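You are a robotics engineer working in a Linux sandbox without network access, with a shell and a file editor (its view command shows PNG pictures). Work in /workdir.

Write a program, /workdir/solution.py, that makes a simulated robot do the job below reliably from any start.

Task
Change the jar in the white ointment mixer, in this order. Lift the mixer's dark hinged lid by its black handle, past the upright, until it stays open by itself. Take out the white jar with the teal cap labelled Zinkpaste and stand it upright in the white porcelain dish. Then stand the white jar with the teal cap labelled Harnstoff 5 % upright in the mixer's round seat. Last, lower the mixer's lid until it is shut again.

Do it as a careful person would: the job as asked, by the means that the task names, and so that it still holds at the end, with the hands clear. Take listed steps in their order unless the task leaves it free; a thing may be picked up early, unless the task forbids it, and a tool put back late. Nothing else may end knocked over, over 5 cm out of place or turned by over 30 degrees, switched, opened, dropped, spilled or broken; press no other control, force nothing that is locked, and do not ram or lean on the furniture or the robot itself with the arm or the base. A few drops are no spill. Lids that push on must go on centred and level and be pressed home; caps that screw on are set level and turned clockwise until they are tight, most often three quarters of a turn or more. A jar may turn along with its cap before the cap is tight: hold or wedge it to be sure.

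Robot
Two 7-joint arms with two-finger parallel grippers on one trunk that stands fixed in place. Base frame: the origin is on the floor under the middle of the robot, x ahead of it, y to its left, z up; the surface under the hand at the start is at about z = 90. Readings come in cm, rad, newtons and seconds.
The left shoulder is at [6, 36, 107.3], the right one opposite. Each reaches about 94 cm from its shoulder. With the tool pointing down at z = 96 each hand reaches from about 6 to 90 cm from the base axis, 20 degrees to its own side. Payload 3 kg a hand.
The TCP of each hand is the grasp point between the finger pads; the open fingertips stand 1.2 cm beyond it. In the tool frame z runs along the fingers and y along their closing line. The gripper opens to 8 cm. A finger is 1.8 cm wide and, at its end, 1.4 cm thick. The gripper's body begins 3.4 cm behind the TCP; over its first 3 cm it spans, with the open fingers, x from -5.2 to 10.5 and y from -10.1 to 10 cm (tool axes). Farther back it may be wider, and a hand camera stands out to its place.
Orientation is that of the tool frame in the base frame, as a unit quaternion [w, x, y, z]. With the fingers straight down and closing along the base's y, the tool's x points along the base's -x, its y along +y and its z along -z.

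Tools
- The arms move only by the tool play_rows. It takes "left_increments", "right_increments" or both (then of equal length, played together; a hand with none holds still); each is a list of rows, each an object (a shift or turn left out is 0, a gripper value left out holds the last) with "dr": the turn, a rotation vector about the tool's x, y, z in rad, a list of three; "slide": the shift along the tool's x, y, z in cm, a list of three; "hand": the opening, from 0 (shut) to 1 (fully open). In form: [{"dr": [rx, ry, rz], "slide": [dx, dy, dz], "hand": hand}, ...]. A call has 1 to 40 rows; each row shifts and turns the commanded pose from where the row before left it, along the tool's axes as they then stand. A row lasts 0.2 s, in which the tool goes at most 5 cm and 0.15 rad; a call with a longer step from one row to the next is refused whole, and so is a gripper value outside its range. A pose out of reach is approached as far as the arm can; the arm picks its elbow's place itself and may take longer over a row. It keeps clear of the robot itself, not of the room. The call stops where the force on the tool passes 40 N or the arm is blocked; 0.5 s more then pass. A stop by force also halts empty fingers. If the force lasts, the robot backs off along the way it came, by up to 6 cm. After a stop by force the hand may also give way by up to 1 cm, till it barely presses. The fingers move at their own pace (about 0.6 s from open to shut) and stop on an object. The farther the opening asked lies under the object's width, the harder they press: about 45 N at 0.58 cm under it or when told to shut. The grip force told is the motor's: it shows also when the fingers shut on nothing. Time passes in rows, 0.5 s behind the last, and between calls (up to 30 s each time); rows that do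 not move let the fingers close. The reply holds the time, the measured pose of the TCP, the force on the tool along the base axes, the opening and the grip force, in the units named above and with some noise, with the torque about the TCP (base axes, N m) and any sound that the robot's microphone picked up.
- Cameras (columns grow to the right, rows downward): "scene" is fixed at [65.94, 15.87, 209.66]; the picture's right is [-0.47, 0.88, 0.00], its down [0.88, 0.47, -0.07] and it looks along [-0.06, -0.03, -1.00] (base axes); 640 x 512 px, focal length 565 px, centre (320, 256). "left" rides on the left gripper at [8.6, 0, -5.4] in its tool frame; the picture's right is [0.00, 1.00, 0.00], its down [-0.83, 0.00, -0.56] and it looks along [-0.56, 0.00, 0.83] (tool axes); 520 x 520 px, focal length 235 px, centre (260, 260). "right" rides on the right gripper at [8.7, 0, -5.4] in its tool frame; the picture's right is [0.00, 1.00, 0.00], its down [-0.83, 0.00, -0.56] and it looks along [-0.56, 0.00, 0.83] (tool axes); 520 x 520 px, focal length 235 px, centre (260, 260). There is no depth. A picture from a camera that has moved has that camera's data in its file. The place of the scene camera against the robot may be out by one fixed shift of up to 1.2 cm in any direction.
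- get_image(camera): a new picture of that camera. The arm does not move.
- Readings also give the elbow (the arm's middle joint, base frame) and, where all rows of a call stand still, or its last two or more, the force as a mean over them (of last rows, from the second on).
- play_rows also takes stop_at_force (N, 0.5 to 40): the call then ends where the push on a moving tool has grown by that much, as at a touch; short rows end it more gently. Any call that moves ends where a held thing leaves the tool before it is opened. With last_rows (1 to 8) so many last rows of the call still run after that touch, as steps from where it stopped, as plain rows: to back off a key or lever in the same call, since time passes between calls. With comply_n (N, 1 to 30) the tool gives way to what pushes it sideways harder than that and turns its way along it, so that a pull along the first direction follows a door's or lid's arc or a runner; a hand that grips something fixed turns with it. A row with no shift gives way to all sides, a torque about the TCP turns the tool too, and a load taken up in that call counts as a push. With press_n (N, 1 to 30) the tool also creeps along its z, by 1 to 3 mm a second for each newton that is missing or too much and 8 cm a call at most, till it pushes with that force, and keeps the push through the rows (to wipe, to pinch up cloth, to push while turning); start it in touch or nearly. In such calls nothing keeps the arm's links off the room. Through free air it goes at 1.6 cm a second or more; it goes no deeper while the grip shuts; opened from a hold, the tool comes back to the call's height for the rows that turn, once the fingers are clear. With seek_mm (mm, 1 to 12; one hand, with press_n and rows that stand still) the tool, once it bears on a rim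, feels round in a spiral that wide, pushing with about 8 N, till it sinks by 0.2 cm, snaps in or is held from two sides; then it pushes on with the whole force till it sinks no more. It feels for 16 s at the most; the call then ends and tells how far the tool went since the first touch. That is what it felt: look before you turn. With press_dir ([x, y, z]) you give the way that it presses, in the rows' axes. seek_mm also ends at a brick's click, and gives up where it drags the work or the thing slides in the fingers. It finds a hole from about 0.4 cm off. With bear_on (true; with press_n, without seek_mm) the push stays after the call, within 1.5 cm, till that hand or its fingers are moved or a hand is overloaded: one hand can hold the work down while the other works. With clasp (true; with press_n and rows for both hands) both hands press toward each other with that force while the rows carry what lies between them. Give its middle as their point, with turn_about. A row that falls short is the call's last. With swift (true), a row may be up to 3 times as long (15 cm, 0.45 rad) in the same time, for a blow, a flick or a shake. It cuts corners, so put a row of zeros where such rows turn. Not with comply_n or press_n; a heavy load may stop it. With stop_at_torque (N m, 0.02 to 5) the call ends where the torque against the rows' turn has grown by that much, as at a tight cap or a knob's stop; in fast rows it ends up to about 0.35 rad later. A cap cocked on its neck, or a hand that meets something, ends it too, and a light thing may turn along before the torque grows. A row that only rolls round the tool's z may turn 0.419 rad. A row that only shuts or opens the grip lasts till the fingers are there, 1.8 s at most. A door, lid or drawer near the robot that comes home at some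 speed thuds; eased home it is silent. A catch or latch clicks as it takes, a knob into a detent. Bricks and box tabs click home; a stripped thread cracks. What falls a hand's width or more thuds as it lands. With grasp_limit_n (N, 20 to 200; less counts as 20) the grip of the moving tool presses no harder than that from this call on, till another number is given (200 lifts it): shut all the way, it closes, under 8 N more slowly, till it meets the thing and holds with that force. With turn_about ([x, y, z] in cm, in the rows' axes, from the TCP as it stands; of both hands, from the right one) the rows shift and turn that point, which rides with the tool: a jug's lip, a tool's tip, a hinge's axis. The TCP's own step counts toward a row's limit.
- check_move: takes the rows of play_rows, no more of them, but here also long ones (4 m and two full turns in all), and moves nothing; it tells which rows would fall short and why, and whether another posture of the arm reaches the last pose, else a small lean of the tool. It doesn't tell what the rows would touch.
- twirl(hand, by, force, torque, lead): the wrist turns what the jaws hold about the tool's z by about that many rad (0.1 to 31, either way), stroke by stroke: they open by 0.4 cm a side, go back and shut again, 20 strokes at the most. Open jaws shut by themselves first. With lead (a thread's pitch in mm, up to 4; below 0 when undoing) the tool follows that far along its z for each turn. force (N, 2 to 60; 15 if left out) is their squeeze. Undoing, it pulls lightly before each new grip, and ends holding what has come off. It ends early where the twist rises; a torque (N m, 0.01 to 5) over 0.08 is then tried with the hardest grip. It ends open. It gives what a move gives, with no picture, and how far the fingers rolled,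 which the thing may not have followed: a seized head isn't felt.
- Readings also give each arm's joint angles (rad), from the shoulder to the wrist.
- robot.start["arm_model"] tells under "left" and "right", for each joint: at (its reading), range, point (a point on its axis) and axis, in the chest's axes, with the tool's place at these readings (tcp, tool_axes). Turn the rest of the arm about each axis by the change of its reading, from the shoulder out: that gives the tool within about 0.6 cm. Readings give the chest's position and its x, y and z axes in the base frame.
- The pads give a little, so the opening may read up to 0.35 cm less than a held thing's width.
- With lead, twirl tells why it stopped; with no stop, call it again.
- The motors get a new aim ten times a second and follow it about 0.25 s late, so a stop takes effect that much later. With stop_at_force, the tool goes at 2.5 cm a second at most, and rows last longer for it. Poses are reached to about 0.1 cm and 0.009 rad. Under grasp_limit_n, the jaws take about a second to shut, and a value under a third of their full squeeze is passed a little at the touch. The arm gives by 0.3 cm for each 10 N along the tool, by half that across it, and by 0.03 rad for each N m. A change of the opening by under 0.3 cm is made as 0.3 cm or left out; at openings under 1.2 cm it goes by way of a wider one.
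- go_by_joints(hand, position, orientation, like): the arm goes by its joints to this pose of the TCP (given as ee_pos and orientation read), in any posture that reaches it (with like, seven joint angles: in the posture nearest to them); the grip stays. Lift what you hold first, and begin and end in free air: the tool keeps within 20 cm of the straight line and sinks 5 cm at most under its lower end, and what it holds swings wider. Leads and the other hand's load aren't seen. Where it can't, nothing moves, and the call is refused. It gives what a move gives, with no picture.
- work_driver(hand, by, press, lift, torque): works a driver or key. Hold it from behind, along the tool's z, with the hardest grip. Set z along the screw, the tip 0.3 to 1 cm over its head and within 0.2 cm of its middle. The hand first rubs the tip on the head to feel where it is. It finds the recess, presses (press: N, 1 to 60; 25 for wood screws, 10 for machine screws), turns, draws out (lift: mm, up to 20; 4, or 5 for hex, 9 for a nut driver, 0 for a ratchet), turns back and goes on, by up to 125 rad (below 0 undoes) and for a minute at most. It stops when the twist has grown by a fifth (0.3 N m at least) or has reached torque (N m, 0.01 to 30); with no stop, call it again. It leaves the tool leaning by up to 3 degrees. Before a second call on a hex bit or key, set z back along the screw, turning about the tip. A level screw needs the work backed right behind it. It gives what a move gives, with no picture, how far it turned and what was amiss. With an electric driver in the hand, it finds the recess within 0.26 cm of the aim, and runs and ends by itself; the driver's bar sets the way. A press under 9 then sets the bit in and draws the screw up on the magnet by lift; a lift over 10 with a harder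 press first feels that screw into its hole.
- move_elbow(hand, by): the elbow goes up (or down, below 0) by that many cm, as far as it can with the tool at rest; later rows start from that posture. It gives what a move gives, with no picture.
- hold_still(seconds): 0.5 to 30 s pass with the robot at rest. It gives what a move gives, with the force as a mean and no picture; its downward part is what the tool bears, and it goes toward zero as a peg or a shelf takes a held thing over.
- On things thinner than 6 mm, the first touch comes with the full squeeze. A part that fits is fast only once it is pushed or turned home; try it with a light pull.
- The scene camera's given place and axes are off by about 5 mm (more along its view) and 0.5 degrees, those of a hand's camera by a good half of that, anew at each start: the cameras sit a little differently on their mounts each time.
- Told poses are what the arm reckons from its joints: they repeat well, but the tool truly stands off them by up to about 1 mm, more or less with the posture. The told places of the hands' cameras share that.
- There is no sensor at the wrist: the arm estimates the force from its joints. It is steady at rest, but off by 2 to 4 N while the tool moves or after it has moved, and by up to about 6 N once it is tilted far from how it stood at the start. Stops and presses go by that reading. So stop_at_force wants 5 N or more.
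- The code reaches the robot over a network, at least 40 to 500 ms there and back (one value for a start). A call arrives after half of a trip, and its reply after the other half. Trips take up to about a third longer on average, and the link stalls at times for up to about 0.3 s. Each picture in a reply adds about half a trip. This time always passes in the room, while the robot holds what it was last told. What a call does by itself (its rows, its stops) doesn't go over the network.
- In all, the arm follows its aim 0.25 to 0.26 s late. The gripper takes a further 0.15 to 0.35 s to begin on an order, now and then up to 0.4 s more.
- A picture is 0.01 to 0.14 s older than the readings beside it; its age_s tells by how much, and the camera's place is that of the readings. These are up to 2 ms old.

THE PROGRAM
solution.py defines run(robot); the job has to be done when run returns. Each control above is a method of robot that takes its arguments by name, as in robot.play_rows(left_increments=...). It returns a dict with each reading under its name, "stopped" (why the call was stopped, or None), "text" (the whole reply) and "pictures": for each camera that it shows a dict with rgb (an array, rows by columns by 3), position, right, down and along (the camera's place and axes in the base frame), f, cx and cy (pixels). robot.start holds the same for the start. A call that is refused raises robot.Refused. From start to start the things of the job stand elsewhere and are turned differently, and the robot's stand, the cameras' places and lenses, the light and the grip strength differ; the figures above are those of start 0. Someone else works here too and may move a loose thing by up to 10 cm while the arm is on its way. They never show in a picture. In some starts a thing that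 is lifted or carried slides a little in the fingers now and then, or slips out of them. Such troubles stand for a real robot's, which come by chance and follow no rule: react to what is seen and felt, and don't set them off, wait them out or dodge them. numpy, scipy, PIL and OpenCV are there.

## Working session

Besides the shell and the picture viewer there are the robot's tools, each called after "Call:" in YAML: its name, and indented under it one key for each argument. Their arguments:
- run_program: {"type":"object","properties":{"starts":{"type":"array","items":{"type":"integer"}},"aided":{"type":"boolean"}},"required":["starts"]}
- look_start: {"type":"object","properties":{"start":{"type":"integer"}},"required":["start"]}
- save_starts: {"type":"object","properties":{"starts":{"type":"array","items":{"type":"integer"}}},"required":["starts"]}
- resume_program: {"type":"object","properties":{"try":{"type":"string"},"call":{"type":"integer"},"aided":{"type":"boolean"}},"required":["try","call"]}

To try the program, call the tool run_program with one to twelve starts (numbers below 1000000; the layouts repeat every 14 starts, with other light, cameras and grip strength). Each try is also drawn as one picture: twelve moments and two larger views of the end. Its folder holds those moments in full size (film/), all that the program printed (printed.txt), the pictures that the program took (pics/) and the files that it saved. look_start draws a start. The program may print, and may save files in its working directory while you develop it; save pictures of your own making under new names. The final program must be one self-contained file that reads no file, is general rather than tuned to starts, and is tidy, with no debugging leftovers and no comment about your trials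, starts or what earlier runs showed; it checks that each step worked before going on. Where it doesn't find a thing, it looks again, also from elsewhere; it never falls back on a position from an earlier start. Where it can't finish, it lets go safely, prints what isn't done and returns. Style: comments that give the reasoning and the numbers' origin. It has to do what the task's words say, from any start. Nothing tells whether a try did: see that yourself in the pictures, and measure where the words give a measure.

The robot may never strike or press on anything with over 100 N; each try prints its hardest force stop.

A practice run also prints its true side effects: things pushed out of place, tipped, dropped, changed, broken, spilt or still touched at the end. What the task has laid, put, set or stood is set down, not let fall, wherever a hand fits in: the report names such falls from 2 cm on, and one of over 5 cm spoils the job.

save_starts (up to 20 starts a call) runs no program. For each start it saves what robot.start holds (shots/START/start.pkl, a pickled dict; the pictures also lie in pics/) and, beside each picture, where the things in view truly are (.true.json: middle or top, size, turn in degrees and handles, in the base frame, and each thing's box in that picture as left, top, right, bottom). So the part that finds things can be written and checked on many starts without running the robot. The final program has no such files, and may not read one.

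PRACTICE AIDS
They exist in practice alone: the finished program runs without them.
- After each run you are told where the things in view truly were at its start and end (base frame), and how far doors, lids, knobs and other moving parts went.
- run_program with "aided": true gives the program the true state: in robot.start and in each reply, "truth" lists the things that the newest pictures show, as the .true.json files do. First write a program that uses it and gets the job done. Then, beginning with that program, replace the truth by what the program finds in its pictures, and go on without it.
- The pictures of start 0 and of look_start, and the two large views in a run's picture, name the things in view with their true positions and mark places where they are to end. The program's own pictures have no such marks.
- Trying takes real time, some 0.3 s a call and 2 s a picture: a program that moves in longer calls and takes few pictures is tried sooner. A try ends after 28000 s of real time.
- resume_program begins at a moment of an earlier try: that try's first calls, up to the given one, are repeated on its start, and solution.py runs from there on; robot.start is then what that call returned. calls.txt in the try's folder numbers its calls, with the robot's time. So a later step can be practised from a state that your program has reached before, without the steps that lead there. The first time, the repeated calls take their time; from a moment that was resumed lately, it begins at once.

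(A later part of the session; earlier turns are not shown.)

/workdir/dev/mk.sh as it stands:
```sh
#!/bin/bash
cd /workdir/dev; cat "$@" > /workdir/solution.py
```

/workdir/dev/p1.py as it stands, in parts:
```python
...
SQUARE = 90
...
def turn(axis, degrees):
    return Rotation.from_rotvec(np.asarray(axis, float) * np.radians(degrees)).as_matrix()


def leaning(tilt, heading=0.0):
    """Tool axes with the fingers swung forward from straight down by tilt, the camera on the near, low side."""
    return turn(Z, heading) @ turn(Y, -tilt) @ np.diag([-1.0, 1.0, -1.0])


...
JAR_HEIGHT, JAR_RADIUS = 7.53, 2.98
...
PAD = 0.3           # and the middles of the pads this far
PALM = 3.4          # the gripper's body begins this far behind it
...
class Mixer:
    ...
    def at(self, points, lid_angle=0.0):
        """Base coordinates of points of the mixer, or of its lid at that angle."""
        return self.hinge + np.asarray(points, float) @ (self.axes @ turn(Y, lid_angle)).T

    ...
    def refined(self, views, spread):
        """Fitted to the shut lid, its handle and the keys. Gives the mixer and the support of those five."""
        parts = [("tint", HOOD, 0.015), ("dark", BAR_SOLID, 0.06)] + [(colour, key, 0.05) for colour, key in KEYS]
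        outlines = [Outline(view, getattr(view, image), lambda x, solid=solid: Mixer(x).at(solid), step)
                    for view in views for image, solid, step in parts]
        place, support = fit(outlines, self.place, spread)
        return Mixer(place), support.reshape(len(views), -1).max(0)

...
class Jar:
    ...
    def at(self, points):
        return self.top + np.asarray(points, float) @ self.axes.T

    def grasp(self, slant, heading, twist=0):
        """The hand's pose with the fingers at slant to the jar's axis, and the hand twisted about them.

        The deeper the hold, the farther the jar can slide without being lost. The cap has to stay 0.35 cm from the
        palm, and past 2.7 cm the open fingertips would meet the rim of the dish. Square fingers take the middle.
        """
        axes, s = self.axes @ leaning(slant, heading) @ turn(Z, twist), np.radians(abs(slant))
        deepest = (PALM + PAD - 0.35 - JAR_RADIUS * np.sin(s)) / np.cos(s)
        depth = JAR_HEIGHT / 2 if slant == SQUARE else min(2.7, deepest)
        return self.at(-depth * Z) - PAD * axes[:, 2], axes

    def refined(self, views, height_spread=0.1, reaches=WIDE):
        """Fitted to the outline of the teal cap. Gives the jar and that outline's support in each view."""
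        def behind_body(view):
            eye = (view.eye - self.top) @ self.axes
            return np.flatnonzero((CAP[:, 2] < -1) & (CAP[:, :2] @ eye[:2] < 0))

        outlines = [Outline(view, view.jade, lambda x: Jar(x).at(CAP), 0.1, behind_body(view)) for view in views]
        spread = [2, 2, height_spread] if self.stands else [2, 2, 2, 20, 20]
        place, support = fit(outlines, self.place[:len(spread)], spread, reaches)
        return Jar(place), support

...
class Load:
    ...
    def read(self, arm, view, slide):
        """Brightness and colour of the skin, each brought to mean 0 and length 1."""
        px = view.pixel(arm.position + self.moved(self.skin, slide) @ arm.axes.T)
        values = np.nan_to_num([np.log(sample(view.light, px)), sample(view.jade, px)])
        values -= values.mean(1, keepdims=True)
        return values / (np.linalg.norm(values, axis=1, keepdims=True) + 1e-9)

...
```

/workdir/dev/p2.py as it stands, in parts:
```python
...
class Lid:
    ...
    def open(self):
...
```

```bash
cd /workdir/dev; sed -n 1,480p p2.py
```

```text
# ---------------------------------------------------------------- the arms

class Arm:
    """One arm with its gripper and camera. A pose is (position, axes) of the TCP in the base frame."""

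    def __init__(self, robot, side):
        self.robot, self.side = robot, side
        self.sign = 1 if side == "left" else -1
        self.shoulder = SHOULDER * [1, self.sign, 1]
        self.note(robot.start)
        picture = robot.start["pictures"][side]
        self.gains = white_gains(picture["rgb"])
        self.mount = None
        self.load = None
        self.first_view = self.view(picture)

    def note(self, reply):
        w, x, y, z = reply[self.side + "_orientation"]
        self.position = np.array(reply[self.side + "_ee_pos"], float)
        self.axes = Rotation.from_quat([x, y, z, w]).as_matrix()
        self.width = reply[self.side + "_width"]

    @property
    def pose(self):
        return self.position, self.axes

    def holds(self):
        """Whether the jaws are kept apart by a jar, be it only by its edge, or by its two ends."""
        return JAR_RADIUS < self.width < JAR_HEIGHT + 0.2

    def rows(self, way, step, swing):
        poses = strides([self.pose, *way], step, swing)
        return [{"slide": ((q - p) @ a).tolist(), "dr": Rotation.from_matrix(a.T @ b).as_rotvec().tolist()}
                for (p, a), (q, b) in zip(poses, poses[1:])] or [{}]

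    def reaches(self, *way):
        """Whether the joints and the other arm allow this way."""
        try:
            reply = self.robot.check_move(**{self.side + "_increments": self.rows(way, 100, 1.5)})
        except self.robot.Refused:
            return False
        return "fall short" not in reply["text"]

    def play(self, rows, **options):
        """True if all rows ran without a stop."""
        for first in range(0, len(rows), 40):
            reply = self.robot.play_rows(**{self.side + "_increments": rows[first:first + 40]}, **options)
            self.note(reply)
            if self.load and abs(self.width - 2 * JAR_RADIUS) > 0.4:
                self.note(self.robot.hold_still(seconds=0.6))       # empty jaws take that long to shut
                if not self.holds():
                    raise Dropped
            if reply["stopped"]:
                return False
        return True

    def move(self, *way, step=4.0, swing=0.12, grip=None, stop=None):
        """Go straight from pose to pose, step cm and swing rad to a row. True unless something stopped the hand."""
        rows = self.rows(way, step, swing)
        if grip is not None:
            rows[0]["hand"] = grip
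        return self.play(rows, **({"stop_at_force": stop} if stop else {}))

    def go(self, *way, **options):
        """A move through free air, which has to arrive."""
        self.move(*way, **options)
        if np.linalg.norm(self.position - way[-1][0]) > 0.3:
            self.move(way[-1], step=1.0, stop=15)
        if np.linalg.norm(self.position - way[-1][0]) > 1.0:
            raise Trouble(f"the {self.side} hand was held up on its way")

    def grip(self, opening, force=200):
        self.play([{"hand": opening}], grasp_limit_n=force)

    def view(self, picture):
        if self.mount is None and self.width > 7.9:
            self.mount = find_mount(picture, self.gains)
        view = View(picture, self.gains, self.mount)
        finger = np.vstack([box([-1.1, 1.1], [-0.1, 1.6], [1.4]), box([-1.2, 1.2], [-0.1, 2.9], [-3.6])])
        solids = [(finger + Y * self.width / 2) * [1, side, 1] for side in (-1, 1)]
        solids.append(box([-2, 2.4], [-10, 10], [-3.3, -8]))
        for solid in solids:
            view.hide(self.position + solid @ self.axes.T)
        return view

    def look(self):
        """A new view. With a jar in the fingers it also shows how that sits in them now."""
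        view = self.view(self.robot.get_image(camera=self.side)["pictures"][self.side])
        if self.load:
            self.load.follow(self, view)
            view.hide(self.position + self.load.at(1.1 * JAR) @ self.axes.T)
        return view

    def line(self, position):
        return bearing(position - self.shoulder)

    def roll(self, position, axes):
        """How far the hand is turned from the arm's own line. The last joint's travel is centred 45 degrees inward."""
        centre = -45 * self.sign
        return (bearing(axes[:, 1]) - 90 - self.line(position) - centre + 180) % 360 - 180 + centre

    def spare_reach(self, position, axes):
        """How much farther the arm could stretch in this pose."""
        to_wrist = position - WRIST_BACK * axes[:, 2] - self.shoulder
        along = to_wrist @ axes[:, 2]
        return ARM_LENGTH - np.hypot(along, np.sqrt(to_wrist @ to_wrist - along ** 2) - WRIST_ASIDE)

    def within_reach(self, position, axes):
        """This pose, drawn in toward the shoulder as far as the arm needs."""
        inward = (self.shoulder - position) * [1, 1, 0] / apart(self.shoulder, position)
        nearer = (position + way * inward for way in np.arange(0, apart(self.shoulder, position), 0.5))
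        return next((p for p in nearer if self.spare_reach(p, axes) > 0.5), position), axes


# ---------------------------------------------------------------- the lid

class Lid:
    """Works the mixer's lid with one arm.

    The gap under the handle's bar, 2.45 cm, takes the two shut fingers (1.9 cm) but not an open pair, and once
    the lid stands up the handle lies behind it, under a shelf. So the shut fingers keep about one tilt all the
    way: they hook under the bar, and as the lid turns the bar rolls round onto their tips. The bar cannot get
    past the tips nor the hood's front edge past the fingers, so the lid is held in both directions.
    """

    TOP = 92.0          # farther on the fingertips lose the bar and the wrist comes within 1 cm of the shelf
    BALANCE = 71.0      # the lid's weight stands over the hinge here, so it stays without being held
    STEEPEST = 142.0    # lid angle plus tilt at which the tips still cover 0.3 cm of the bar

    def __init__(self, arm, mixer):
        self.arm, self.mixer = arm, mixer

    def handle_pose(self, angle, tilt, back=0.0, slack=0.0):
        """The shut fingers on the bar; back draws them out along themselves, slack keeps them off it sideways."""
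        axes = leaning(tilt, self.mixer.heading)
        bar = self.mixer.at(BAR, angle)
        # Across the fingers: beside the bar if the hood's edge leaves room, else just clear of that edge.
        room = (self.mixer.at(HOOD_EDGE, angle) - bar) @ axes[:, 0]
        across = room - FINGER - np.interp(angle + tilt, [130, self.STEEPEST], [0.3, 0.15])
        if across >= FINGER + BAR_RADIUS:
            # Hooked, with the tips 1 cm past the bar; less as the room runs out.
            beyond = min(1.0, 2.5 * (across - FINGER - BAR_RADIUS))
            across = min(across, FINGER + BAR_RADIUS + slack)
        else:
            beyond = -np.sqrt(max(BAR_RADIUS ** 2 - max(abs(across) - FINGER, 0) ** 2, 0))
            across -= slack
        return bar + axes @ [across, 0, beyond - TIP - back], axes

    def handle_tilt(self, angle):
        """The tilt for this lid angle: 50 passes under the shelf, more if the reach asks it. None if none will do."""
        for tilt in np.arange(np.interp(angle, [0, 30], [45, 50]), self.STEEPEST - angle + 0.1, 0.5):
            if self.arm.spare_reach(*self.handle_pose(angle, tilt)) > 0:
                return tilt
        return None

    def handle_arc(self, start, end):
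        angles = np.linspace(start, end, 2 + int(abs(end - start) / 1.5))[1:]
        return [self.handle_pose(angle, self.handle_tilt(angle)) for angle in angles]

    def wall_pose(self, angle, back=0.0):
        """The jaws astride the hood's left wall, tilted so that the hand stays clear of its front wall."""
        axes = leaning(np.interp(angle, [66, FULLY_OPEN], [76, 62]), self.mixer.heading)
        return self.mixer.at(HOOD_WALL, angle) - back * axes[:, 2], axes

    def angle(self):
        # These places are outside the lid's sweep, and have all of the hood in view at any angle.
        for point, tilt in (([-21, 0, 27], 40), ([-21, -8, 27], 40), ([-29, 0, 18], 55)):
            self.arm.go(self.mixer.pose(point, tilt), grip=0.0)
            angle = self.mixer.lid_angle(self.arm.look())
            if angle is not None:
                return angle
        raise Trouble("the lid is not to be made out")

    def take_handle(self, angle):
        tilt = self.handle_tilt(angle)
        self.arm.go(self.handle_pose(angle, tilt, 6, 0.4), step=3, grip=0.0)
        return self.arm.move(self.handle_pose(angle, tilt, 0.5, 0.4), self.handle_pose(angle, tilt, 0, 0.05),
                             step=0.5, stop=15)

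    def leave_handle(self):
        """Straight out along the fingers, until their tips are 1.5 cm clear of the hood's edge."""
        self.arm.move((self.arm.position - 5 * self.arm.axes[:, 2], self.arm.axes), step=0.5, stop=20)

    def lift(self, angle, top):
        # The catch may take 25 N, which is 30 N square to the sloping fingers; past it the lid takes 3 N.
        free = min(max(angle, 6.0), top)
        if self.take_handle(angle) and self.arm.move(*self.handle_arc(angle, free), step=0.3, stop=34):
            self.arm.move(*self.handle_arc(free, top), step=0.6, stop=20)
        self.leave_handle()

    def lower(self, angle, overshoot):
        # The lid comes to rest on its catch at 2 degrees. The fingertips, 0.5 cm over the hood, then press it
        # home: each degree of overshoot is 0.35 cm, and the arm gives about 0.2 cm for 10 N.
        near = min(angle, 4.0)
        if self.take_handle(angle) and self.arm.move(*self.handle_arc(angle, near), step=0.6, stop=20):
            self.arm.move(*self.handle_arc(near, -overshoot), step=0.15, stop=30)
            self.arm.move(self.handle_pose(0.5, self.handle_tilt(0), 0.5), step=0.5)
        self.leave_handle()

    def guide(self, angle, goal):
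        """Turn the lid by its side wall, for the stretch where the handle is out of reach behind it."""
        arm, gate = self.arm, self.mixer.pose([-19, HOOD_WALL[1], 23], 60)
        arm.go(gate, self.wall_pose(angle, 5), step=2.5, swing=0.07, grip=0.4)
        if arm.move(self.wall_pose(angle), step=0.5, stop=15):
            arm.grip(0.0, 20)
            if 0.15 < arm.width < 0.9:      # the sheet is 0.5 cm thick
                arm.move(*(self.wall_pose(a) for a in np.linspace(angle, goal, 10)[1:]), step=0.5, stop=18)
            arm.grip(0.4)
        arm.move((arm.position - 5 * arm.axes[:, 2], arm.axes), step=1)
        arm.go(gate, step=2.5, swing=0.07)

    def open(self):
        top = next((a for a in np.arange(self.TOP, 0, -1) if self.handle_tilt(a) is not None), 0)
        for _ in range(5):
            angle = self.angle()
            if angle > FULLY_OPEN - 3:
                return
            if angle < min(top - 5, 80):
                self.lift(angle, top)
            elif angle > 60:
                self.guide(angle, FULLY_OPEN - 0.5)     # a stiff hinge holds it short of its stop
            else:
                break
        raise Trouble("the lid does not stay open")

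    def shut(self):
        overshoot = 2.5
        for _ in range(6):
            angle = self.angle()
            if angle < 0.8:
                return
            if angle > self.BALANCE + 6 or self.handle_tilt(angle) is None:
                self.guide(angle, self.BALANCE)
            else:
                self.lower(angle, overshoot)
                overshoot = min(overshoot + 0.7, 4.0)
        raise Trouble("the lid does not shut")


# ---------------------------------------------------------------- the job

HOVER = 9.0             # from this far above, the camera sees a place whole, and the jar clears the dish's rim
HEADROOM = 4.0          # under a carried jar: as far as it can slide before it is lost
# Slants of the fingers to the jar's axis. A small one gives the deepest hold and keeps the camera high, a large one
# reaches farther. A jar on its side is taken with the hand over its cap and stood up with the hand beside it.
SLANTS = (10, 15, 20, 25, 30, 35)
ANY_SLANTS = (10, 25, -10, 35, -25, -40, -55, 45, -65, 55, -75, 65)
# Past these tilts the wrist or the camera would come down on the bench. A jar held at a greater slant is set down
# leaning by the rest, up to 20 degrees; it rights itself from twice that.
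FLATTEST = (-55, 45)
STEPS = ["open the lid", "stand the Zinkpaste jar in the dish", "stand the Harnstoff jar in the seat", "shut the lid"]


def raised(pose, height):
    """The pose that much higher, square to the closing line so that the open fingers stay on their sides of a jar."""
    position, axes = pose
    return position + height * unit(Z - axes[2, 1] * axes[:, 1]), axes


class Job:
    def __init__(self, robot):
        self.robot = robot
        self.arms = [Arm(robot, "left"), Arm(robot, "right")]
        self.arm = self.arms[0]                     # the one at work; the other is parked
        self.scene_gains = white_gains(robot.start["pictures"]["scene"]["rgb"])
        self.mixer = self.dish = None
        self.jar = self.other_jar = None            # the one that is dealt with and the other, as last seen
        self.sightings = []                         # the views in which the jar was last made out
        self.done = 0

    # ---- moving among the things

    def clearance(self, position, axes, fingers=1):
        """The hand's least distance from all but the jar that it is after, that of the fingers times fingers."""
        if self.mixer is None:
            return np.inf
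        points = position + np.vstack([HAND, OPEN_FINGERS]) @ axes.T
        local = self.mixer.local(points)[:, None]
        gaps = np.linalg.norm(np.maximum(np.maximum(FIXTURES[:, 0] - local, local - FIXTURES[:, 1]), 0), axis=2).min(1)
        rims = [(self.mixer.at(SEAT + SEAT_DEPTH * Z), 3.35, 3.75)]         # middle, inner and outer radius
        rims += [(self.dish + DISH_DEPTH * Z, 5.65, DISH_RADIUS)] if self.dish is not None else []
        rims += [(self.other_jar.top, 0, JAR_RADIUS)] if self.other_jar else []
        for middle, inner, outer in rims:
            x, y, z = (points - middle).T
            radius = np.hypot(x, y)
            gaps = np.minimum(gaps, np.hypot(radius - np.clip(radius, inner, outer), np.maximum(z, 0)))
        return min(gaps[:len(HAND)].min(), fingers * gaps[len(HAND):].min())

    def route(self, start, end):
        """Up, across and down; by way of the bench's front where the straight way would brush the open lid."""
        arm, mixer = self.arm, self.mixer
        (p, a), (q, b) = start, end
        spin = arm.line(q) + arm.roll(q, b) - arm.line(p) - arm.roll(p, a)
        if mixer is None or (apart(p, q) < 2 and np.trace(a.T @ b) > 2.9):
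            return [end]
        # An empty hand keeps the height of a loaded one, which takes it over a jar in the seat as well.
        hang = max([5.0] + ([-(arm.load.at(JAR) @ axes[2]).min() for axes in (a, b)] if arm.load else []))
        over = [np.maximum(mixer.local(point), [-np.inf, -np.inf, RIM + HEADROOM + hang]) for point in (p, q)]
        for limit in (np.inf, -12, -20, -28):
            near = [np.minimum(point, [limit, np.inf, np.inf]) for point in over]
            way = [(over[0], a), (near[0], a), (near[1], b), (over[1], b)]
            if abs(spin) > 120:         # the shorter way round might pass the last joint's stop
                way.insert(2, ((near[0] + near[1]) / 2, turn(Z, spin / 2) @ a))
            way = [arm.within_reach(mixer.at(point), axes) for point, axes in way]
            if min(self.clearance(*pose) for pose in strides(way, 2, 0.15)) > 1.5:
                break
        return way + [end]

    def travel(self, pose):
        """A row takes a jar 2.5 cm and an empty hand 4 cm, but neither by more than half the room that is left.

        The arm stops 0.25 s late, so at that pace a contact stays far under 100 N. An empty hand opens on its way.
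        """
        arm = self.arm
        fine, way = strides([arm.pose, *self.route(arm.pose, pose)], 0.5, 0.015), []
        while len(fine) > 1:
            room = min(self.clearance(*ahead) for ahead in fine[:9:4])
            fine = fine[int(np.clip(room, 1, min(5 if arm.load else 8, len(fine) - 1))):]
            way.append(fine[0])
        arm.go(*way or [pose], grip=None if arm.load else 1.0)

    def park(self):
        """High over the bench's front edge, before its own shoulder, where the arm is in nobody's way."""
        self.travel((np.array([36, 32 * self.arm.sign, BENCH + 48]), leaning(0)))

    def change_to(self, arm):
        if arm is not self.arm:
            self.park()
            self.arm = arm

    # ---- looking about

    def ever_wider(self):
        """Views of the bench, the cheap ones first, then from places high enough to clear everything on it."""
        arm = self.arm
        yield from (each.look() for each in sorted(self.arms, key=lambda each: each is not arm))
        yield View(self.robot.get_image(camera="scene")["pictures"]["scene"], self.scene_gains)
        for x, y in ((56, 10), (60, 35), (50, -8), (48, 25)):
            position = np.array([x, y * arm.sign, BENCH + 38])
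            self.travel(arm.within_reach(position, arm.axes if arm.load else leaning(0)))
            yield arm.look()

    def find_mixer(self):
        found = [hit for arm in self.arms for hit in spot_mixer(arm.first_view)]
        found = found or next(filter(None, map(spot_mixer, self.ever_wider())), None)
        if not found:
            raise Trouble("the mixer is nowhere to be seen")
        mixer = max(found, key=lambda hit: hit[0])[1]
        self.arms.sort(key=lambda arm: apart(arm.shoulder, mixer.hinge))
        arm, self.arm = self.arms
        self.change_to(arm)
        # Three ever closer views, the last as near to the handle as the camera is to the fingers it is set by.
        views = []
        for point, tilt, opening in (([-28, -6, 24], 0, 1.0), ([-20, 0, 16.5], 0, 1.0), ([-25, 0, 12.5], 40, 0.0)):
            arm.go(mixer.pose(point, tilt), grip=opening)
            views.append(arm.look())
            mixer, support = mixer.refined(views, [1, 1, 1, 2])
        if arm.mount is None or support[:2].min() < 0.6:
            raise Trouble("the lid's handle cannot be placed closely enough")
        self.mixer = mixer
        return views[:2] + [arm.first_view for arm in self.arms]

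    def search(self, views, spot, name):
        """The place that most views agree on. Unless two of those given show the thing, more are taken."""
        found = [hit for view in views for hit in spot(view, self.mixer.bench)]
        more = self.ever_wider()
        while sum(support for support, _ in found) < 1.5 and (view := next(more, None)):
            found += spot(view, self.mixer.bench)
        if not found:
            raise Trouble(f"{name} is nowhere to be seen")
        return max((place for _, place in found), key=lambda p: sum(s for s, q in found if apart(p, q) < 3))

    def find_dish(self):
        for view in self.ever_wider():
            places = [place for _, place in spot_dish(view, self.mixer.bench) if apart(place, self.dish) < 20]
            if places:
                self.dish = min(places, key=lambda place: apart(place, self.dish))
                return
        raise Trouble("the dish is nowhere to be seen")

    def find_jar(self):
        """The jar nearest to where it last was: it may have been pushed, or have dropped, tipped and rolled."""
        well, bench = self.mixer.at(SEAT)[2], self.mixer.bench

        def floor_at(point):
            x, y, _ = self.mixer.local(point)
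            return well if -28.5 < x < 1.5 and abs(y) < 14 else bench

        tried = []
        for view in self.ever_wider():
            # The middle of a cap is 3 to 7 cm up, as the jar lies or stands.
            points = [p for floor in (well, bench) for p in teal_patches(view, floor + 5) if floor_at(p) == floor]
            for near in sorted(points, key=lambda p: apart(p, self.jar.top)):
                if apart(near, self.jar.top) < 40 and all(apart(near, p) > 4.5 for p in tried + [self.other_jar.top]):
                    tried.append(near)
                    views = [self.look_at(near, offset) for offset in ([3, 7], [-4, 0], [3, -7])]
                    jar = make_out_jar(views, near, floor_at(near))
                    if jar and apart(jar.top, self.other_jar.top) > 2:
                        self.jar, self.sightings = jar, views
                        return
        raise Trouble("the jar is nowhere to be seen")

    def look_at(self, point, offset):
        """A view of a point from 10 cm over it, offset along and across the arm's line, or as near as is clear."""
        line = self.arm.line(point)
        position, up_and_out = point + turn(Z, line) @ [*offset, 10], Z - self.mixer.axes[:, 0]
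        for way in np.arange(0, 25, 0.5):
            pose = self.arm.within_reach(position + way * up_and_out, leaning(5, line))
            if self.clearance(*pose) > 2:
                self.travel(pose)
                break
        return self.arm.look()

    # ---- choosing a hold

    def heading_for(self, arm, jar, slant, spare=0.0, twist=0):
        """The heading round the jar from which the hand comes down to it most naturally. None if from none."""
        options = []
        for heading in range(0, 360, 10):
            pose = jar.grasp(slant, heading, twist)
            roll, tilt = arm.roll(*pose), tilt_of(pose[1])
            if abs(roll + 45 * arm.sign) < 165 and (jar.stands or tilt < 50) and abs(pose[1][2, 1]) < 0.5:
                poses = [raised(pose, height) for height in (0, 2, HOVER)]
                if min(arm.spare_reach(*p) for p in poses) > spare:
                    options.append((abs(roll) + 2 * tilt, heading, poses))
        # The fingers come down by close views, to a millimetre or two, so a fifth of the room will do for them.
        for room in (2.5, 1.5, 0.8):
            for _, heading, poses in sorted(options, key=lambda option: option[0]):
                if all(self.clearance(*p, fingers=5) > room for p in poses):
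                    return heading
        return None

    def plan(self, jar, floor):
        """An arm and a slant that serve both for this standing jar and for its place on floor. None if none do."""
        for arm in self.arms:
            for spare in (4.0, 2.0, 0.0):
                for slant in SLANTS:
                    if all(self.heading_for(arm, end, slant, spare) is not None for end in (jar, Jar.on(floor))):
                        return arm, slant
        return None

    def bare_spots(self):
        """Spots on the bench with 7 cm of bare top all round, the nearest first, each with a view that shows it."""
        mixer = self.mixer
        # No nearer to the bench's edge than the mixer itself stands.
        spots = sorted(mixer.at(box([-30, -25, -20], np.arange(-50, 51, 4), [-HINGE_HEIGHT])),
                       key=lambda spot: apart(spot, self.jar.top))
        for view in self.ever_wider():
            view.hide(mixer.at(box([-28.5, 1.5], [-14, 14], [-HINGE_HEIGHT, RIM])))
            yield from ((spot, view) for spot in spots if is_bare(view, spot + rings((7, 0)), mixer.bench))

    def has_way(self, taken, put, view):
        """Whether the arm can go to the one pose and on to the other, and finds the bench bare under the hand there."""
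        hand = put[0] + HAND @ put[1].T
        low_parts = np.vstack([put[0], hand[hand[:, 2] < self.mixer.bench + 9]])
        way = [*self.route(self.arm.pose, raised(taken, HOVER)), taken, *self.route(taken, raised(put, HOVER)), put]
        return is_bare(view, low_parts, self.mixer.bench) and self.arm.reaches(*way)

    def first_arm(self, holds):
        """Of these (slant, twist), those that one arm can take on the jar, each with its pose. It goes to work."""
        for arm in self.arms:
            headings = [(*hold, self.heading_for(arm, self.jar, hold[0], twist=hold[1])) for hold in holds]
            found = [(s, t, self.jar.grasp(s, heading, t)) for s, t, heading in headings if heading is not None]
            if found:
                self.change_to(arm)
                return found
        return []

    def plan_stopover(self, goal):
        """A slant and a spot on the bench to stand the jar on, from which it can go on to goal. None if none do."""
        holds = self.first_arm([(slant, 0) for slant in ANY_SLANTS])
        for spot, view in self.bare_spots() if holds else []:
            stood = Jar.on(spot)
            for slant, _, taken in holds if self.plan(stood, goal) else []:
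                tilt = np.clip(slant, *FLATTEST)
                heading = self.heading_for(self.arm, stood, tilt, 1.0)
                if heading is not None and self.has_way(taken, stood.grasp(tilt, heading), view):
                    return slant, spot
```

```bash
cd /workdir/dev; sed -n 480,700p p2.py; echo ------; cat p3.py; echo -----; cat p5.py
```

```text
                    return slant, spot
        return None

    def plan_laying(self):
        """A twist of square fingers, and the pose in which they lay the jar in the open, its cap toward the robot.

        A quarter twist takes the jar by its two ends, with just 0.2 cm to spare at each, so that comes last.
        """
        holds = [] if self.jar.stands else self.first_arm([(SQUARE, twist) for twist in (0, 180, 90, 270)])
        if not holds:
            raise Trouble("the jar cannot be fetched from where it is")
        for spot, view in self.bare_spots():
            laid = Jar.lying_on(spot, self.arm.line(spot) + 180)
            if any(self.heading_for(self.arm, laid, slant, 2.0) is not None for slant in ANY_SLANTS):
                for _, twist, taken in holds:
                    heading = self.heading_for(self.arm, laid, SQUARE, 1.0, twist)
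                    if heading is not None and self.has_way(taken, put := laid.grasp(SQUARE, heading, twist), view):
                        return twist, put
        raise Trouble("there is no free spot for the jar")

    # ---- one jar

    def pick(self, slant, twist=0):
        """Take the jar. False if it is not as it was last seen."""
        earlier = [] if self.jar.stands else self.sightings     # one view alone does not fix a tipped jar's place
        arm, views = self.arm, list(earlier)
        heading = self.heading_for(arm, self.jar, slant, twist=twist)

        def over_jar(height):
            return raised(self.jar.grasp(slant, heading, twist), height)

        self.travel(over_jar(HOVER))
        # Look, and come down by what was seen: first to where the fingertips are just over the jar, then all the way.
        for leeway, height, pace in ((2.5, 4.5, {"step": 1}), (0.6, 0, {"step": 0.5, "stop": 10})):
            views.append(arm.look())
            seen, support = self.jar.refined(views)
            if support[-1] < 0.5 or apart(seen.top, self.jar.top) > leeway:
                break
            self.jar = seen
            if not arm.move(over_jar(height), **pace):
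                break
        else:
            # From this low the cap's top mirrors the room, so only part of its outline shows; square fingers hide it.
            seen, support = self.jar.refined(earlier + [arm.look()])
            if slant == SQUARE or (support[-1] > 0.35 and apart(seen.top, self.jar.top) < 0.8):
                arm.grip(0.0)
                if abs(arm.width - (JAR_HEIGHT if twist % 180 else 2 * JAR_RADIUS)) < 0.7:
                    arm.load = Load(arm, self.jar, arm.look())
                    return True
                arm.grip(1.0)
        arm.move(over_jar(HOVER), step=2)
        return False

    def standing_pose(self, floor):
        """The pose in which the held jar stands on floor; it settles from a few degrees of lean. None if none."""
        load = self.arm.load
        upright = np.clip(np.degrees(np.arctan2(-load.axes[0, 2], -load.axes[2, 2])), *FLATTEST)
        for slant in upright + np.array([0, -3, 3, -6, 6, -9, 9]):
            heading = self.heading_for(self.arm, Jar.on(floor), slant)
            if heading is not None:
                axes = leaning(slant, heading)
                x, y, _ = axes @ load.at(-JAR_HEIGHT * Z)
                return floor - [x, y, (load.at(JAR) @ axes[2]).min()], axes
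        return None

    def touch_down(self, position, axes):
        """Lower until the jar bears. True if that is at the height it should be."""
        arm = self.arm
        for _ in range(3):
            height = arm.position[2]
            if arm.move((position - 1.8 * Z, axes), step=0.3, stop=6):
                return False
            # The force reading wanders by some newtons, so an early stop only counts when it comes again at once.
            if arm.position[2] < position[2] + 0.4 or height - arm.position[2] < 0.15:
                break
        return arm.position[2] < position[2] + 1.0

    def release(self):
        arm = self.arm
        self.jar = Jar(arm.position + arm.axes @ arm.load.top)
        arm.load = None
        arm.grip(1.0)
        arm.move(arm.within_reach(*raised(arm.pose, HOVER)), step=2)

    def put(self, goal, follow=None):
        """Stand the held jar on goal(). follow(view) keeps a loose goal up to date and is False if it has moved.

        False if the jar is still held, because the goal is out of reach or the jar does not go down there.
        """
        heights = [HOVER, DISH_DEPTH + 1, 0]        # at the second the jar's bottom is still 1 cm over any rim
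        stage = 0
        for _ in range(12):
            pose = self.standing_pose(goal())
            if pose is None:
                break
            if heights[stage] > 0:
                self.travel(raised(pose, heights[stage]))
            arrived = heights[stage] > 0 or self.touch_down(*pose)
            view = self.arm.look()
            stage = stage + 1 if (follow is None or follow(view)) and arrived else 0
            if stage == len(heights):
                self.release()
                return True
        return False

    def carry(self, arm, slant, goal, follow=None):
        """True if the jar was taken and set down on goal(). Else it is not held, and has to be looked for."""
        self.change_to(arm)
        fallback = self.jar.at(-JAR_HEIGHT * Z) if self.jar.stands else goal()
        if not self.pick(slant):
            return False
        try:
            try:
                # Straight out of its place, and see how it hangs before it has to pass over anything.
                arm.go(raised(arm.pose, SEAT_DEPTH + HEADROOM), step=2.5)
                arm.look()
                return self.put(goal, follow)
            finally:
                if arm.load and arm.holds() and not self.put(lambda: fallback):
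                    raise Trouble("the jar cannot be set down")
        except Dropped:
            print("The jar slipped from the fingers.")
            self.release()
            return False

    def lay_aside(self):
        """Move a tipped jar that leaves the hand no room to stand it up."""
        twist, put = self.plan_laying()
        if self.pick(SQUARE, twist):
            try:
                self.arm.go(raised(self.arm.pose, HOVER), step=2.5)
                self.travel(raised(put, HEADROOM))
                if not self.touch_down(*put):
                    raise Trouble("the jar cannot be laid down")
            except Dropped:
                print("The jar slipped from the fingers.")
            self.release()

    def follow_dish(self, view):
        seen, support = fit_dish([view], self.dish)
        if support > 0.4 and apart(seen, self.dish) < 2:
            shift, self.dish = apart(seen, self.dish), seen
            return shift < 0.6
        self.find_dish()
        return False

    def is_placed(self, goal, follow):
        """Whether the jar is seen upright on goal(), from over it."""
        self.travel(self.arm.within_reach(*raised((self.jar.top - 2.5 * Z, self.arm.axes), HOVER)))
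        view = self.arm.look()
        seen, support = self.jar.refined([view], 0.5)
        view.hide(seen.at(1.1 * JAR))
        if follow:
            follow(view)
        self.jar = seen if support[0] > 0.7 else self.jar
        # The seat leaves a jar 0.4 cm of play; on the dish's sloping side its top would be farther off than this.
        off = seen.at(-JAR_HEIGHT * Z) - goal()
        return support[0] > 0.7 and np.hypot(off[0], off[1]) < 1.0 and abs(off[2]) < 0.6

    def bring(self, goal, follow=None):
        """Stand the jar on goal(); by way of the bench if it has tipped, or if no one arm reaches both places."""
        for _ in range(10):
            if self.jar.stands and (plan := self.plan(self.jar, goal())):
                if self.carry(*plan, goal, follow) and self.is_placed(goal, follow):
                    return
            elif stopover := self.plan_stopover(goal()):
                slant, spot = stopover
                self.carry(self.arm, slant, lambda: spot)
            else:
                self.lay_aside()
            self.find_jar()
        raise Trouble("the jar does not stay in its place")

    # ---- the whole

    def work(self):
        views = self.find_mixer()
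        seat, lid = self.mixer.at(SEAT), Lid(self.arm, self.mixer)
        self.dish = self.search(views, spot_dish, "the dish")
        # The Zinkpaste jar is shut in the mixer, so the one jar that stands on the bench is the Harnstoff jar.
        self.jar, self.other_jar = Jar.on(seat), Jar(self.search(views, spot_jars, "the Harnstoff jar"))
        into_dish = (lambda: self.dish, self.follow_dish)
        lid.open()
        self.done = 1
        self.bring(*into_dish)
        self.done, self.jar, self.other_jar = 2, self.other_jar, self.jar
        self.bring(lambda: seat)
        # The dish has been out of sight meanwhile, and the Zinkpaste jar still has to stand in it.
        self.done, self.jar, self.other_jar = 3, self.other_jar, self.jar
        if not self.is_placed(*into_dish):
            self.find_jar()
            self.bring(*into_dish)
        self.change_to(lid.arm)
        lid.shut()
        self.done = 4
        self.park()

    def let_go(self):
        """Set down whatever is held, by touch, and draw the hand back."""
        arm = self.arm
        if arm.load and arm.holds():
            arm.load = None
            arm.move((arm.position * [1, 1, 0] + (BENCH + 2) * Z, arm.axes), step=0.4, stop=8)
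        arm.load = None
        arm.grip(1.0 if arm.width > 2 else 0.4)
        arm.move((arm.position - 8 * arm.axes[:, 2], arm.axes), step=1, stop=15)


def run(robot):
    job = Job(robot)
    try:
        job.work()
        print("The jar is changed and the lid is shut.")
    except Exception as trouble:        # whatever it is, the hand must not be left holding or pressing
        job.let_go()
        print(f"Stopped: {trouble}. Not done: {'; '.join(STEPS[job.done:]) or 'parking the hand'}.")
------


# ---- dev logging
np.set_printoptions(precision=2,suppress=True,linewidth=200)
_LOG=open('log.txt','w')
def _log(*a):
    print(*a,file=_LOG); _LOG.flush()
def _fmt(v):
    if isinstance(v,(Mixer,Jar)): return str(v.place)
    if isinstance(v,(tuple,list)): return '('+' '.join(_fmt(u) for u in v)+')'
    if isinstance(v,np.ndarray): return str(v) if v.ndim==1 else 'R'
    if isinstance(v,(float,np.floating)): return '%.2f'%v
    if isinstance(v,(Arm,)): return v.side
    if isinstance(v,View) or callable(v): return '.'
    return str(v)
def _wrap(owner,name,extra=None,args=True):
    f=getattr(owner,name) if owner else globals()[name]
    def g(*a,**k):
        r=f(*a,**k); _log(name,_fmt(a[1:]) if args else '','->',_fmt(r),extra(*a) if extra else ''); return r
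    if owner: setattr(owner,name,g)
    else: globals()[name]=g
_note=Arm.note
def _n(self,reply):
    _note(self,reply); h=[l for l in reply.get('text','').split('\n') if l.startswith('heard')]
    _log('    t%.0f'%reply['time'],self.side[0],self.position,'w',self.width,'F',reply[self.side+'_contact_force'],'q6',reply[self.side+'_joint angles'][5],(reply.get('stopped') or '').replace('the force on the tool changed by as much as was asked; the commanded pose now lies','TOUCH').split(' on the row')[0][:150],*h)
    if h and 'click' not in h[0] or reply.get('stopped') and 'changed by' not in reply['stopped']: print('t%.0f'%reply['time'],self.position,(reply.get('stopped') or '')[:100],*h)
Arm.note=_n
for _o,_names in ((Lid,'angle take_handle lift lower guide'),(Job,'plan_stopover plan_laying lay_aside pick touch_down put carry follow_dish is_placed find_dish search'),(None,'make_out_jar')):
    for _x in _names.split(): _wrap(_o,_x)
_wrap(Mixer,'refined',args=False); _wrap(Arm,'reaches',args=False)
_wrap(Load,'follow',lambda s,*a:'%.2f %s'%(getattr(s,'fun',-1),s.slide),args=False)
_wrap(Job,'find_jar',lambda s:s.jar.place)
_ref=Jar.refined
def _r(self,views,*a,**k):
    import sys
    r=_ref(self,views,*a,**k)
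    if sys._getframe(1).f_code.co_name in('pick','is_placed'): _log('cap',self.place,'->',_fmt(r))
    return r
Jar.refined=_r
_play=Arm.play
def _p(self,*a,**k):
    try: return _play(self,*a,**k)
    except Dropped: _log('DROPPED'); raise
Arm.play=_p
-----

# ---- dev scenarios
MODES=['bench']
_put=Job.put; _todo={}; _truth=[None]
def _scen(self,goal,follow=None):
    if 'rng' not in _todo:
        _todo['rng']=np.random.default_rng(int(self.robot.start['pictures']['left']['rgb'].sum())+SEED); _todo['m']=list(MODES)
    rng=_todo['rng']; arm=self.arm; m=_todo['m']
    def off(lo,hi): return turn(Z,rng.uniform(0,360))@np.eye(3)[0]*rng.uniform(lo,hi)
    if self.done==1 and 'well' in m:
        m.remove('well'); o=off(1.0,2.6); _log('SCEN well',o); arm.go((arm.position+o,arm.axes),step=2); arm.grip(1.0)
    if self.done==1 and 'dish' in m:
        m.remove('dish'); o=off(2,5); _log('SCEN dish',o); p,a=self.standing_pose(self.dish); self.travel(arm.within_reach(p+o+7*Z,a)); arm.grip(1.0)
    if self.done==2 and 'seat' in m:
        m.remove('seat'); o=off(1.3,6); _log('SCEN seat',o); p,a=self.standing_pose(goal()); self.travel((p+o+7*Z,a)); arm.grip(1.0)
    if self.done==2 and 'bench' in m:
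        m.remove('bench')
        for _ in range(200):
            h=rng.uniform(0,360); R=turn(turn(Z,h)@Y,72)
            p=self.mixer.at([rng.uniform(-31,-26),rng.choice([-25,24]),-15.5]); a=R@leaning(10,rng.uniform(0,360))
            pts=arm.load.at(JAR)@a.T; q=p-pts.mean(0)*[1,1,0]+Z*(0.3-pts[:,2].min())
            low=(q+HAND@a.T)[:,2].min()-self.mixer.bench
            if low<2: q=q+Z*(2-low)
            if low>0 and abs(a[2,1])<0.3 and apart(p,self.dish)>15 and self.clearance(q,a)>1.8 and self.clearance(q+9*Z,a)>1.8 and arm.reaches(*self.route(arm.pose,(q+9*Z,a)),(q,a)):
                _log('SCEN bench',h,p); self.travel((q+9*Z,a)); arm.go((q,a),step=1); arm.grip(1.0); raise Dropped
    return _put(self,goal,follow)
Job.put=_scen
_gi=Arm.look
def _look(self):
    r=self.robot.get_image(camera=self.side); _truth[0]=r.get('truth')
    v=self.view(r['pictures'][self.side])
    if self.load:
        self.load.follow(self,v); v.hide(self.position+self.load.at(1.1*JAR)@self.axes.T)
    return v
Arm.look=_look
_fj=Job.find_jar
def _f(self):
    _fj(self); t=_truth[0]
    if t:
        t=t if isinstance(t,list) else t.get('things',t)
        def pos(x): return np.array(x.get('centre') or x.get('top'),float)
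        J=[pos(x) for x in t if x['name']=='mixing jar']; C=[pos(x) for x in t if x['name']=='lid']
        if J and C:
            j=min(J,key=lambda p:np.linalg.norm(p-self.jar.top)); c=min(C,key=lambda p:np.linalg.norm(p-self.jar.top)); u=unit(c-j)
            _log('TRUTH lean %.0f dir %.0f  err top %.2f axis %.1f'%(np.degrees(np.arccos(u[2])),bearing(u),np.linalg.norm(c+0.75*u-self.jar.top),np.degrees(np.arccos(min(1,u@self.jar.axes[:,2])))))
Job.find_jar=_f
SEED=0

_search=Job.search
def _s(self,views,spot,name):
    p=_search(self,views,spot,name)
    if 'moved' in MODES:
        rng=np.random.default_rng(int(self.robot.start['pictures']['left']['rgb'].sum())+SEED+len(name))
        for _ in range(99):
            o=turn(Z,rng.uniform(0,360))@np.eye(3)[0]*rng.uniform(2,10); l=self.mixer.local(p+o)
            if l[1]<-19 and l[0]>-38: break
        _log('SCEN moved',name,o); p=p+o
    return p
Job.search=_s

_ps=Job.plan_stopover
def _blind(self,goal):
    if self.jar.lean>80 and self.jar.top[2]<95 and 'blind' not in _todo:
        rng=_todo['rng']; arm=self.arm; m=self.mixer
        for _ in range(400):
            mid=m.at([*(np.array([-35.5,-17])+rng.normal(0,6,2)),-15.5]); j=Jar.lying_on(mid,rng.uniform(0,360))
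            if mid[0]<49 or apart(mid,self.dish)<12: continue
            P=m.local(j.at(np.vstack([rings((3.3,-d),n=16) for d in (-.3,2.5,5,7.8)])))
            if any(((P>lo)&(P<hi)).all(1).any() for lo,hi in FIXTURES[:7]): continue
            if any(self.heading_for(a,j,s) is not None for a in self.arms for s in ANY_SLANTS): continue
            ts=[t for t in (0,180,90,270) if self.heading_for(arm,j,90,twist=t) is not None]
            ts=[t for t in ts if self.heading_for(arm,self.jar,90,twist=t) is not None]
            if not ts: continue
            t=ts[0]; put=j.grasp(90,self.heading_for(arm,j,90,twist=t),t); _log('SCEN blind',m.local(mid),bearing(j.axes[:,2]),t)
            if self.pick(90,t):
                try:
                    arm.go(raised(arm.pose,HOVER),step=2.5); self.travel(raised(put,HEADROOM)); self.touch_down(*put); _todo['blind']=1
                except Dropped: pass
                self.release()
            self.find_jar(); break
    return _ps(self,goal)
Job.plan_stopover=_blind

_la=Mixer.lid_angle; _cnt=[0]
def _la2(self,view):
    r=_la(self,view); _cnt[0]+=1; 
    return r
Mixer.lid_angle=_la2
_lo=Lid.lower
def _lo2(self,angle,overshoot): _lo(self,angle,-2.5 if LIDTEST and overshoot==2.5 else overshoot)
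Lid.lower=_lo2
LIDTEST=False
```

```bash
cd /workdir/dev; cp p1.py p1_v4pre.py; cp p2.py p2_v4pre.py; python - <<'E'
s=open('p1.py').read()
old=s[s.index('        The deeper the hold, the farther'):s.index('    def refined(self, views, height_spread')]
new='''        The deeper the hold, the farther the jar can slide without being lost. The cap has to stay 0.35 cm from the
        palm, and past 2.7 cm the open fingertips would meet the rim of the dish. Square fingers are for a jar that
        lies close to something, with the camera turned away from that: they keep 1.5 cm to its side of the middle.
        """
        axes, s = self.axes @ leaning(slant, heading) @ turn(Z, twist), np.radians(abs(slant))
        if slant == SQUARE:
            return self.at(-JAR_HEIGHT / 2 * Z) + axes @ [1.5, 0, -PAD], axes
        depth = min(2.7, (PALM + PAD - 0.35 - JAR_RADIUS * np.sin(s)) / np.cos(s))
        return self.at(-depth * Z) - PAD * axes[:, 2], axes

'''
open('p1.py','w').write(s.replace(old,new))
E
./mk.sh p1.py p2.py p3.py p5.py; python -c "import ast;ast.parse(open('/workdir/solution.py').read())"; awk 'length>120' p1.py p2.py; cat rep.sh; ls ../runs | tail -5
```

```text
#!/bin/bash
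# rep.sh runprefix : one digest line per try
cd /workdir; for d in runs/$1_*; do echo "== $d $(grep -c . $d/calls.txt) calls"; python3 - $d/log.txt <<'P'
import sys,re
o=[]
for l in open(sys.argv[1]):
    l=l.strip(); w=l.split(' ')[0]; r=l.split('->')[-1].strip()
    if w=='angle': o.append('A%.0f'%float(r))
    elif w=='pick': o.append('pick%s%s'%(l.split()[1],'' if r=='True' else ':FALSE'))
    elif w in('touch_down','put','is_placed','follow_dish','take_handle','reaches') and r=='False': o.append(w+':FALSE')
    elif w=='is_placed': o.append('placed')
    elif w=='follow':
        n=[float(x) for x in re.findall(r'-?\d+\.?\d*',r)]
        if n[0]>0.12 or max(map(abs,n[1:]))>0.3: o.append('slide'+r.replace('None','').replace('  ',' '))
    elif w=='cap':
        s=float(re.findall(r'-?\d+\.?\d*',r)[-1])
        if s<0.6: o.append('s%.2f'%s)
    elif w in('DROPPED','guide'): o.append(w)
    elif w in('find_jar','find_dish','plan_stopover','plan_laying','TRUTH','SCEN'): o.append('\n   '+(l if w.isupper() else w+' '+r))
print(' '.join(o))
P
done
037_start94
038_start7
039_start26
039_start7
039_start94
```

Call:
run_program:
  starts: [26,5,12]

```text
start 26: the program ran to its end; ended at 270 s after 155 calls; force stops 0; side effects: none; picture: runs/040_start26/film.png
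truly, at the start (base frame, cm): ointment mixer lid middle [72.3, 25.0, 109.6], turned to -0.0 degrees (shut 0.0, open 100.0); catch dish top [81.8, -9.9, 90.7], turned 76.0 degrees; mixing jar middle [48.0, 6.0, 93.6], turned -90.0 degrees
truly, at the end (base frame, cm): ointment mixer lid middle [72.3, 25.0, 109.6], turned to -0.0 degrees (shut 0.0, open 100.0); mixing jar middle [81.7, -9.8, 94.3], turned -111.0 degrees; catch dish top [81.8, -9.9, 90.7], turned 76.0 degrees; ointment mixer start key middle [58.0, 23.0, 100.1], slid to -0.0 (shut 0.0, open 0.2)
truly, parts that move: ointment mixer lid turns from 0 (shut) to 100 (open) degrees: -0 at the start, -0 to 100 on the way, -0 at the end; ointment mixer stop key slides from 0 (shut) to 2 (open) mm: -0 at the start, -0 to -0 on the way, -0 at the end; ointment mixer start key slides from 0 (shut) to 2 (open) mm: -0 at the start, -0 to -0 on the way, -0 at the end; ointment mixer power switch turns from -12 (shut) to 12 (open) degrees: -12 at the start, -12 to -12 on the way, -12 at the end; ointment mixer time dial turns from 0 (shut) to 180 (open) degrees: 0 at the start, 0 to 0 on the way, 0 at the end; making bench first unit first drawer slides from 0 (shut) to 430 (open) mm: 0 at the start, 0 to 0 on the way, 0 at the end; mixer cup turns from 0 (shut) to 360 (open) degrees: 0 at the start, -0.1 to 0 on the way, -0.1 at the end; hotplate stirrer heat dial turns from 0 (shut) to 240 (open) degrees: 0 at the start, 0 to 0 on the way, 0 at the end
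The jar slipped from the fingers.
t126 [ 57.27   0.74 110.73] stopped in row 5 (left hand): the held thing left the tool; the commanded pose is now the measured o heard: thud
The jar is changed and the lid is shut.

start 5: the program ran to its end; ended at 329 s after 185 calls; force stops 0; side effects: none; picture: runs/040_start5/film.png
truly, at the start (base frame, cm): ointment mixer lid middle [72.3, 30.0, 109.6], turned to -0.0 degrees (shut 0.0, open 100.0); catch dish top [68.8, -0.1, 90.7], turned -134.0 degrees; mixing jar middle [48.0, 11.0, 93.6], turned -90.0 degrees; ointment mixer start key middle [58.0, 28.0, 100.1], slid to -0.0 (shut 0.0, open 0.2); ointment mixer stop key middle [58.0, 23.5, 100.1], slid to -0.0 (shut 0.0, open 0.2); lid middle [48.0, 11.0, 96.8], turned -90.0 degrees
truly, at the end (base frame, cm): ointment mixer lid middle [72.3, 30.0, 109.6], turned to -0.0 degrees (shut 0.0, open 100.0); mixing jar middle [68.7, -0.1, 94.3], turned -106.0 degrees; catch dish top [68.8, -0.1, 90.7], turned -134.0 degrees; ointment mixer start key middle [58.0, 28.0, 100.1], slid to -0.0 (shut 0.0, open 0.2); ointment mixer stop key middle [58.0, 23.5, 100.1], slid to -0.0 (shut 0.0, open 0.2)
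truly, parts that move: ointment mixer lid turns from 0 (shut) to 100 (open) degrees: -0 at the start, -0 to 100 on the way, -0 at the end; ointment mixer start key slides from 0 (shut) to 2 (open) mm: -0 at the start, -0 to -0 on the way, -0 at the end; ointment mixer stop key slides from 0 (shut) to 2 (open) mm: -0 at the start, -0 to -0 on the way, -0 at the end; ointment mixer power switch turns from -12 (shut) to 12 (open) degrees: -12 at the start, -12 to -12 on the way, -12 at the end; ointment mixer time dial turns from 0 (shut) to 180 (open) degrees: 0 at the start, 0 to 0 on the way, 0 at the end; making bench first unit first drawer slides from 0 (shut) to 430 (open) mm: 0 at the start, 0 to 0 on the way, 0 at the end; mixer cup turns from 0 (shut) to 360 (open) degrees: -0 at the start, -0 to 0.1 on the way, 0.1 at the end; hotplate stirrer heat dial turns from 0 (shut) to 240 (open) degrees: 0 at the start, 0 to 0 on the way, 0 at the end
The jar slipped from the fingers.
The jar is changed and the lid is shut.

start 12: the program ran to its end; ended at 437 s after 231 calls; force stops 0; side effects: none; picture: runs/040_start12/film.png
truly, at the start (base frame, cm): ointment mixer lid middle [72.3, 25.0, 109.6], turned to -0.0 degrees (shut 0.0, open 100.0); catch dish top [81.8, -9.9, 90.7], turned 76.0 degrees; mixing jar middle [48.0, 6.0, 93.6], turned -90.0 degrees; lid middle [48.0, 6.0, 96.8], turned -90.0 degrees; ointment mixer power switch middle [57.9, 13.5, 100.3], turned to -12.0 degrees (shut -12.0, open 12.0)
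truly, at the end (base frame, cm): ointment mixer lid middle [72.3, 25.0, 109.6], turned to -0.0 degrees (shut 0.0, open 100.0); mixing jar middle [81.7, -9.8, 94.3], turned -109.0 degrees; catch dish top [81.8, -9.9, 90.7], turned 76.0 degrees; ointment mixer start key middle [58.0, 23.0, 100.1], slid to -0.0 (shut 0.0, open 0.2)
truly, parts that move: ointment mixer lid turns from 0 (shut) to 100 (open) degrees: -0 at the start, -0 to 100 on the way, -0 at the end; ointment mixer power switch turns from -12 (shut) to 12 (open) degrees: -12 at the start, -12 to -12 on the way, -12 at the end; ointment mixer stop key slides from 0 (shut) to 2 (open) mm: -0 at the start, -0 to -0 on the way, -0 at the end; ointment mixer start key slides from 0 (shut) to 2 (open) mm: -0 at the start, -0 to -0 on the way, -0 at the end; ointment mixer time dial turns from 0 (shut) to 180 (open) degrees: 0 at the start, 0 to 0 on the way, 0 at the end; making bench first unit first drawer slides from 0 (shut) to 430 (open) mm: 0 at the start, 0 to 0 on the way, 0 at the end; mixer cup turns from 0 (shut) to 360 (open) degrees: -0 at the start, -0 to 1.4 on the way, 0.5 at the end; hotplate stirrer heat dial turns from 0 (shut) to 240 (open) degrees: 0 at the start, 0 to 0 on the way, 0 at the end
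The jar slipped from the fingers.
The jar is changed and the lid is shut.
```

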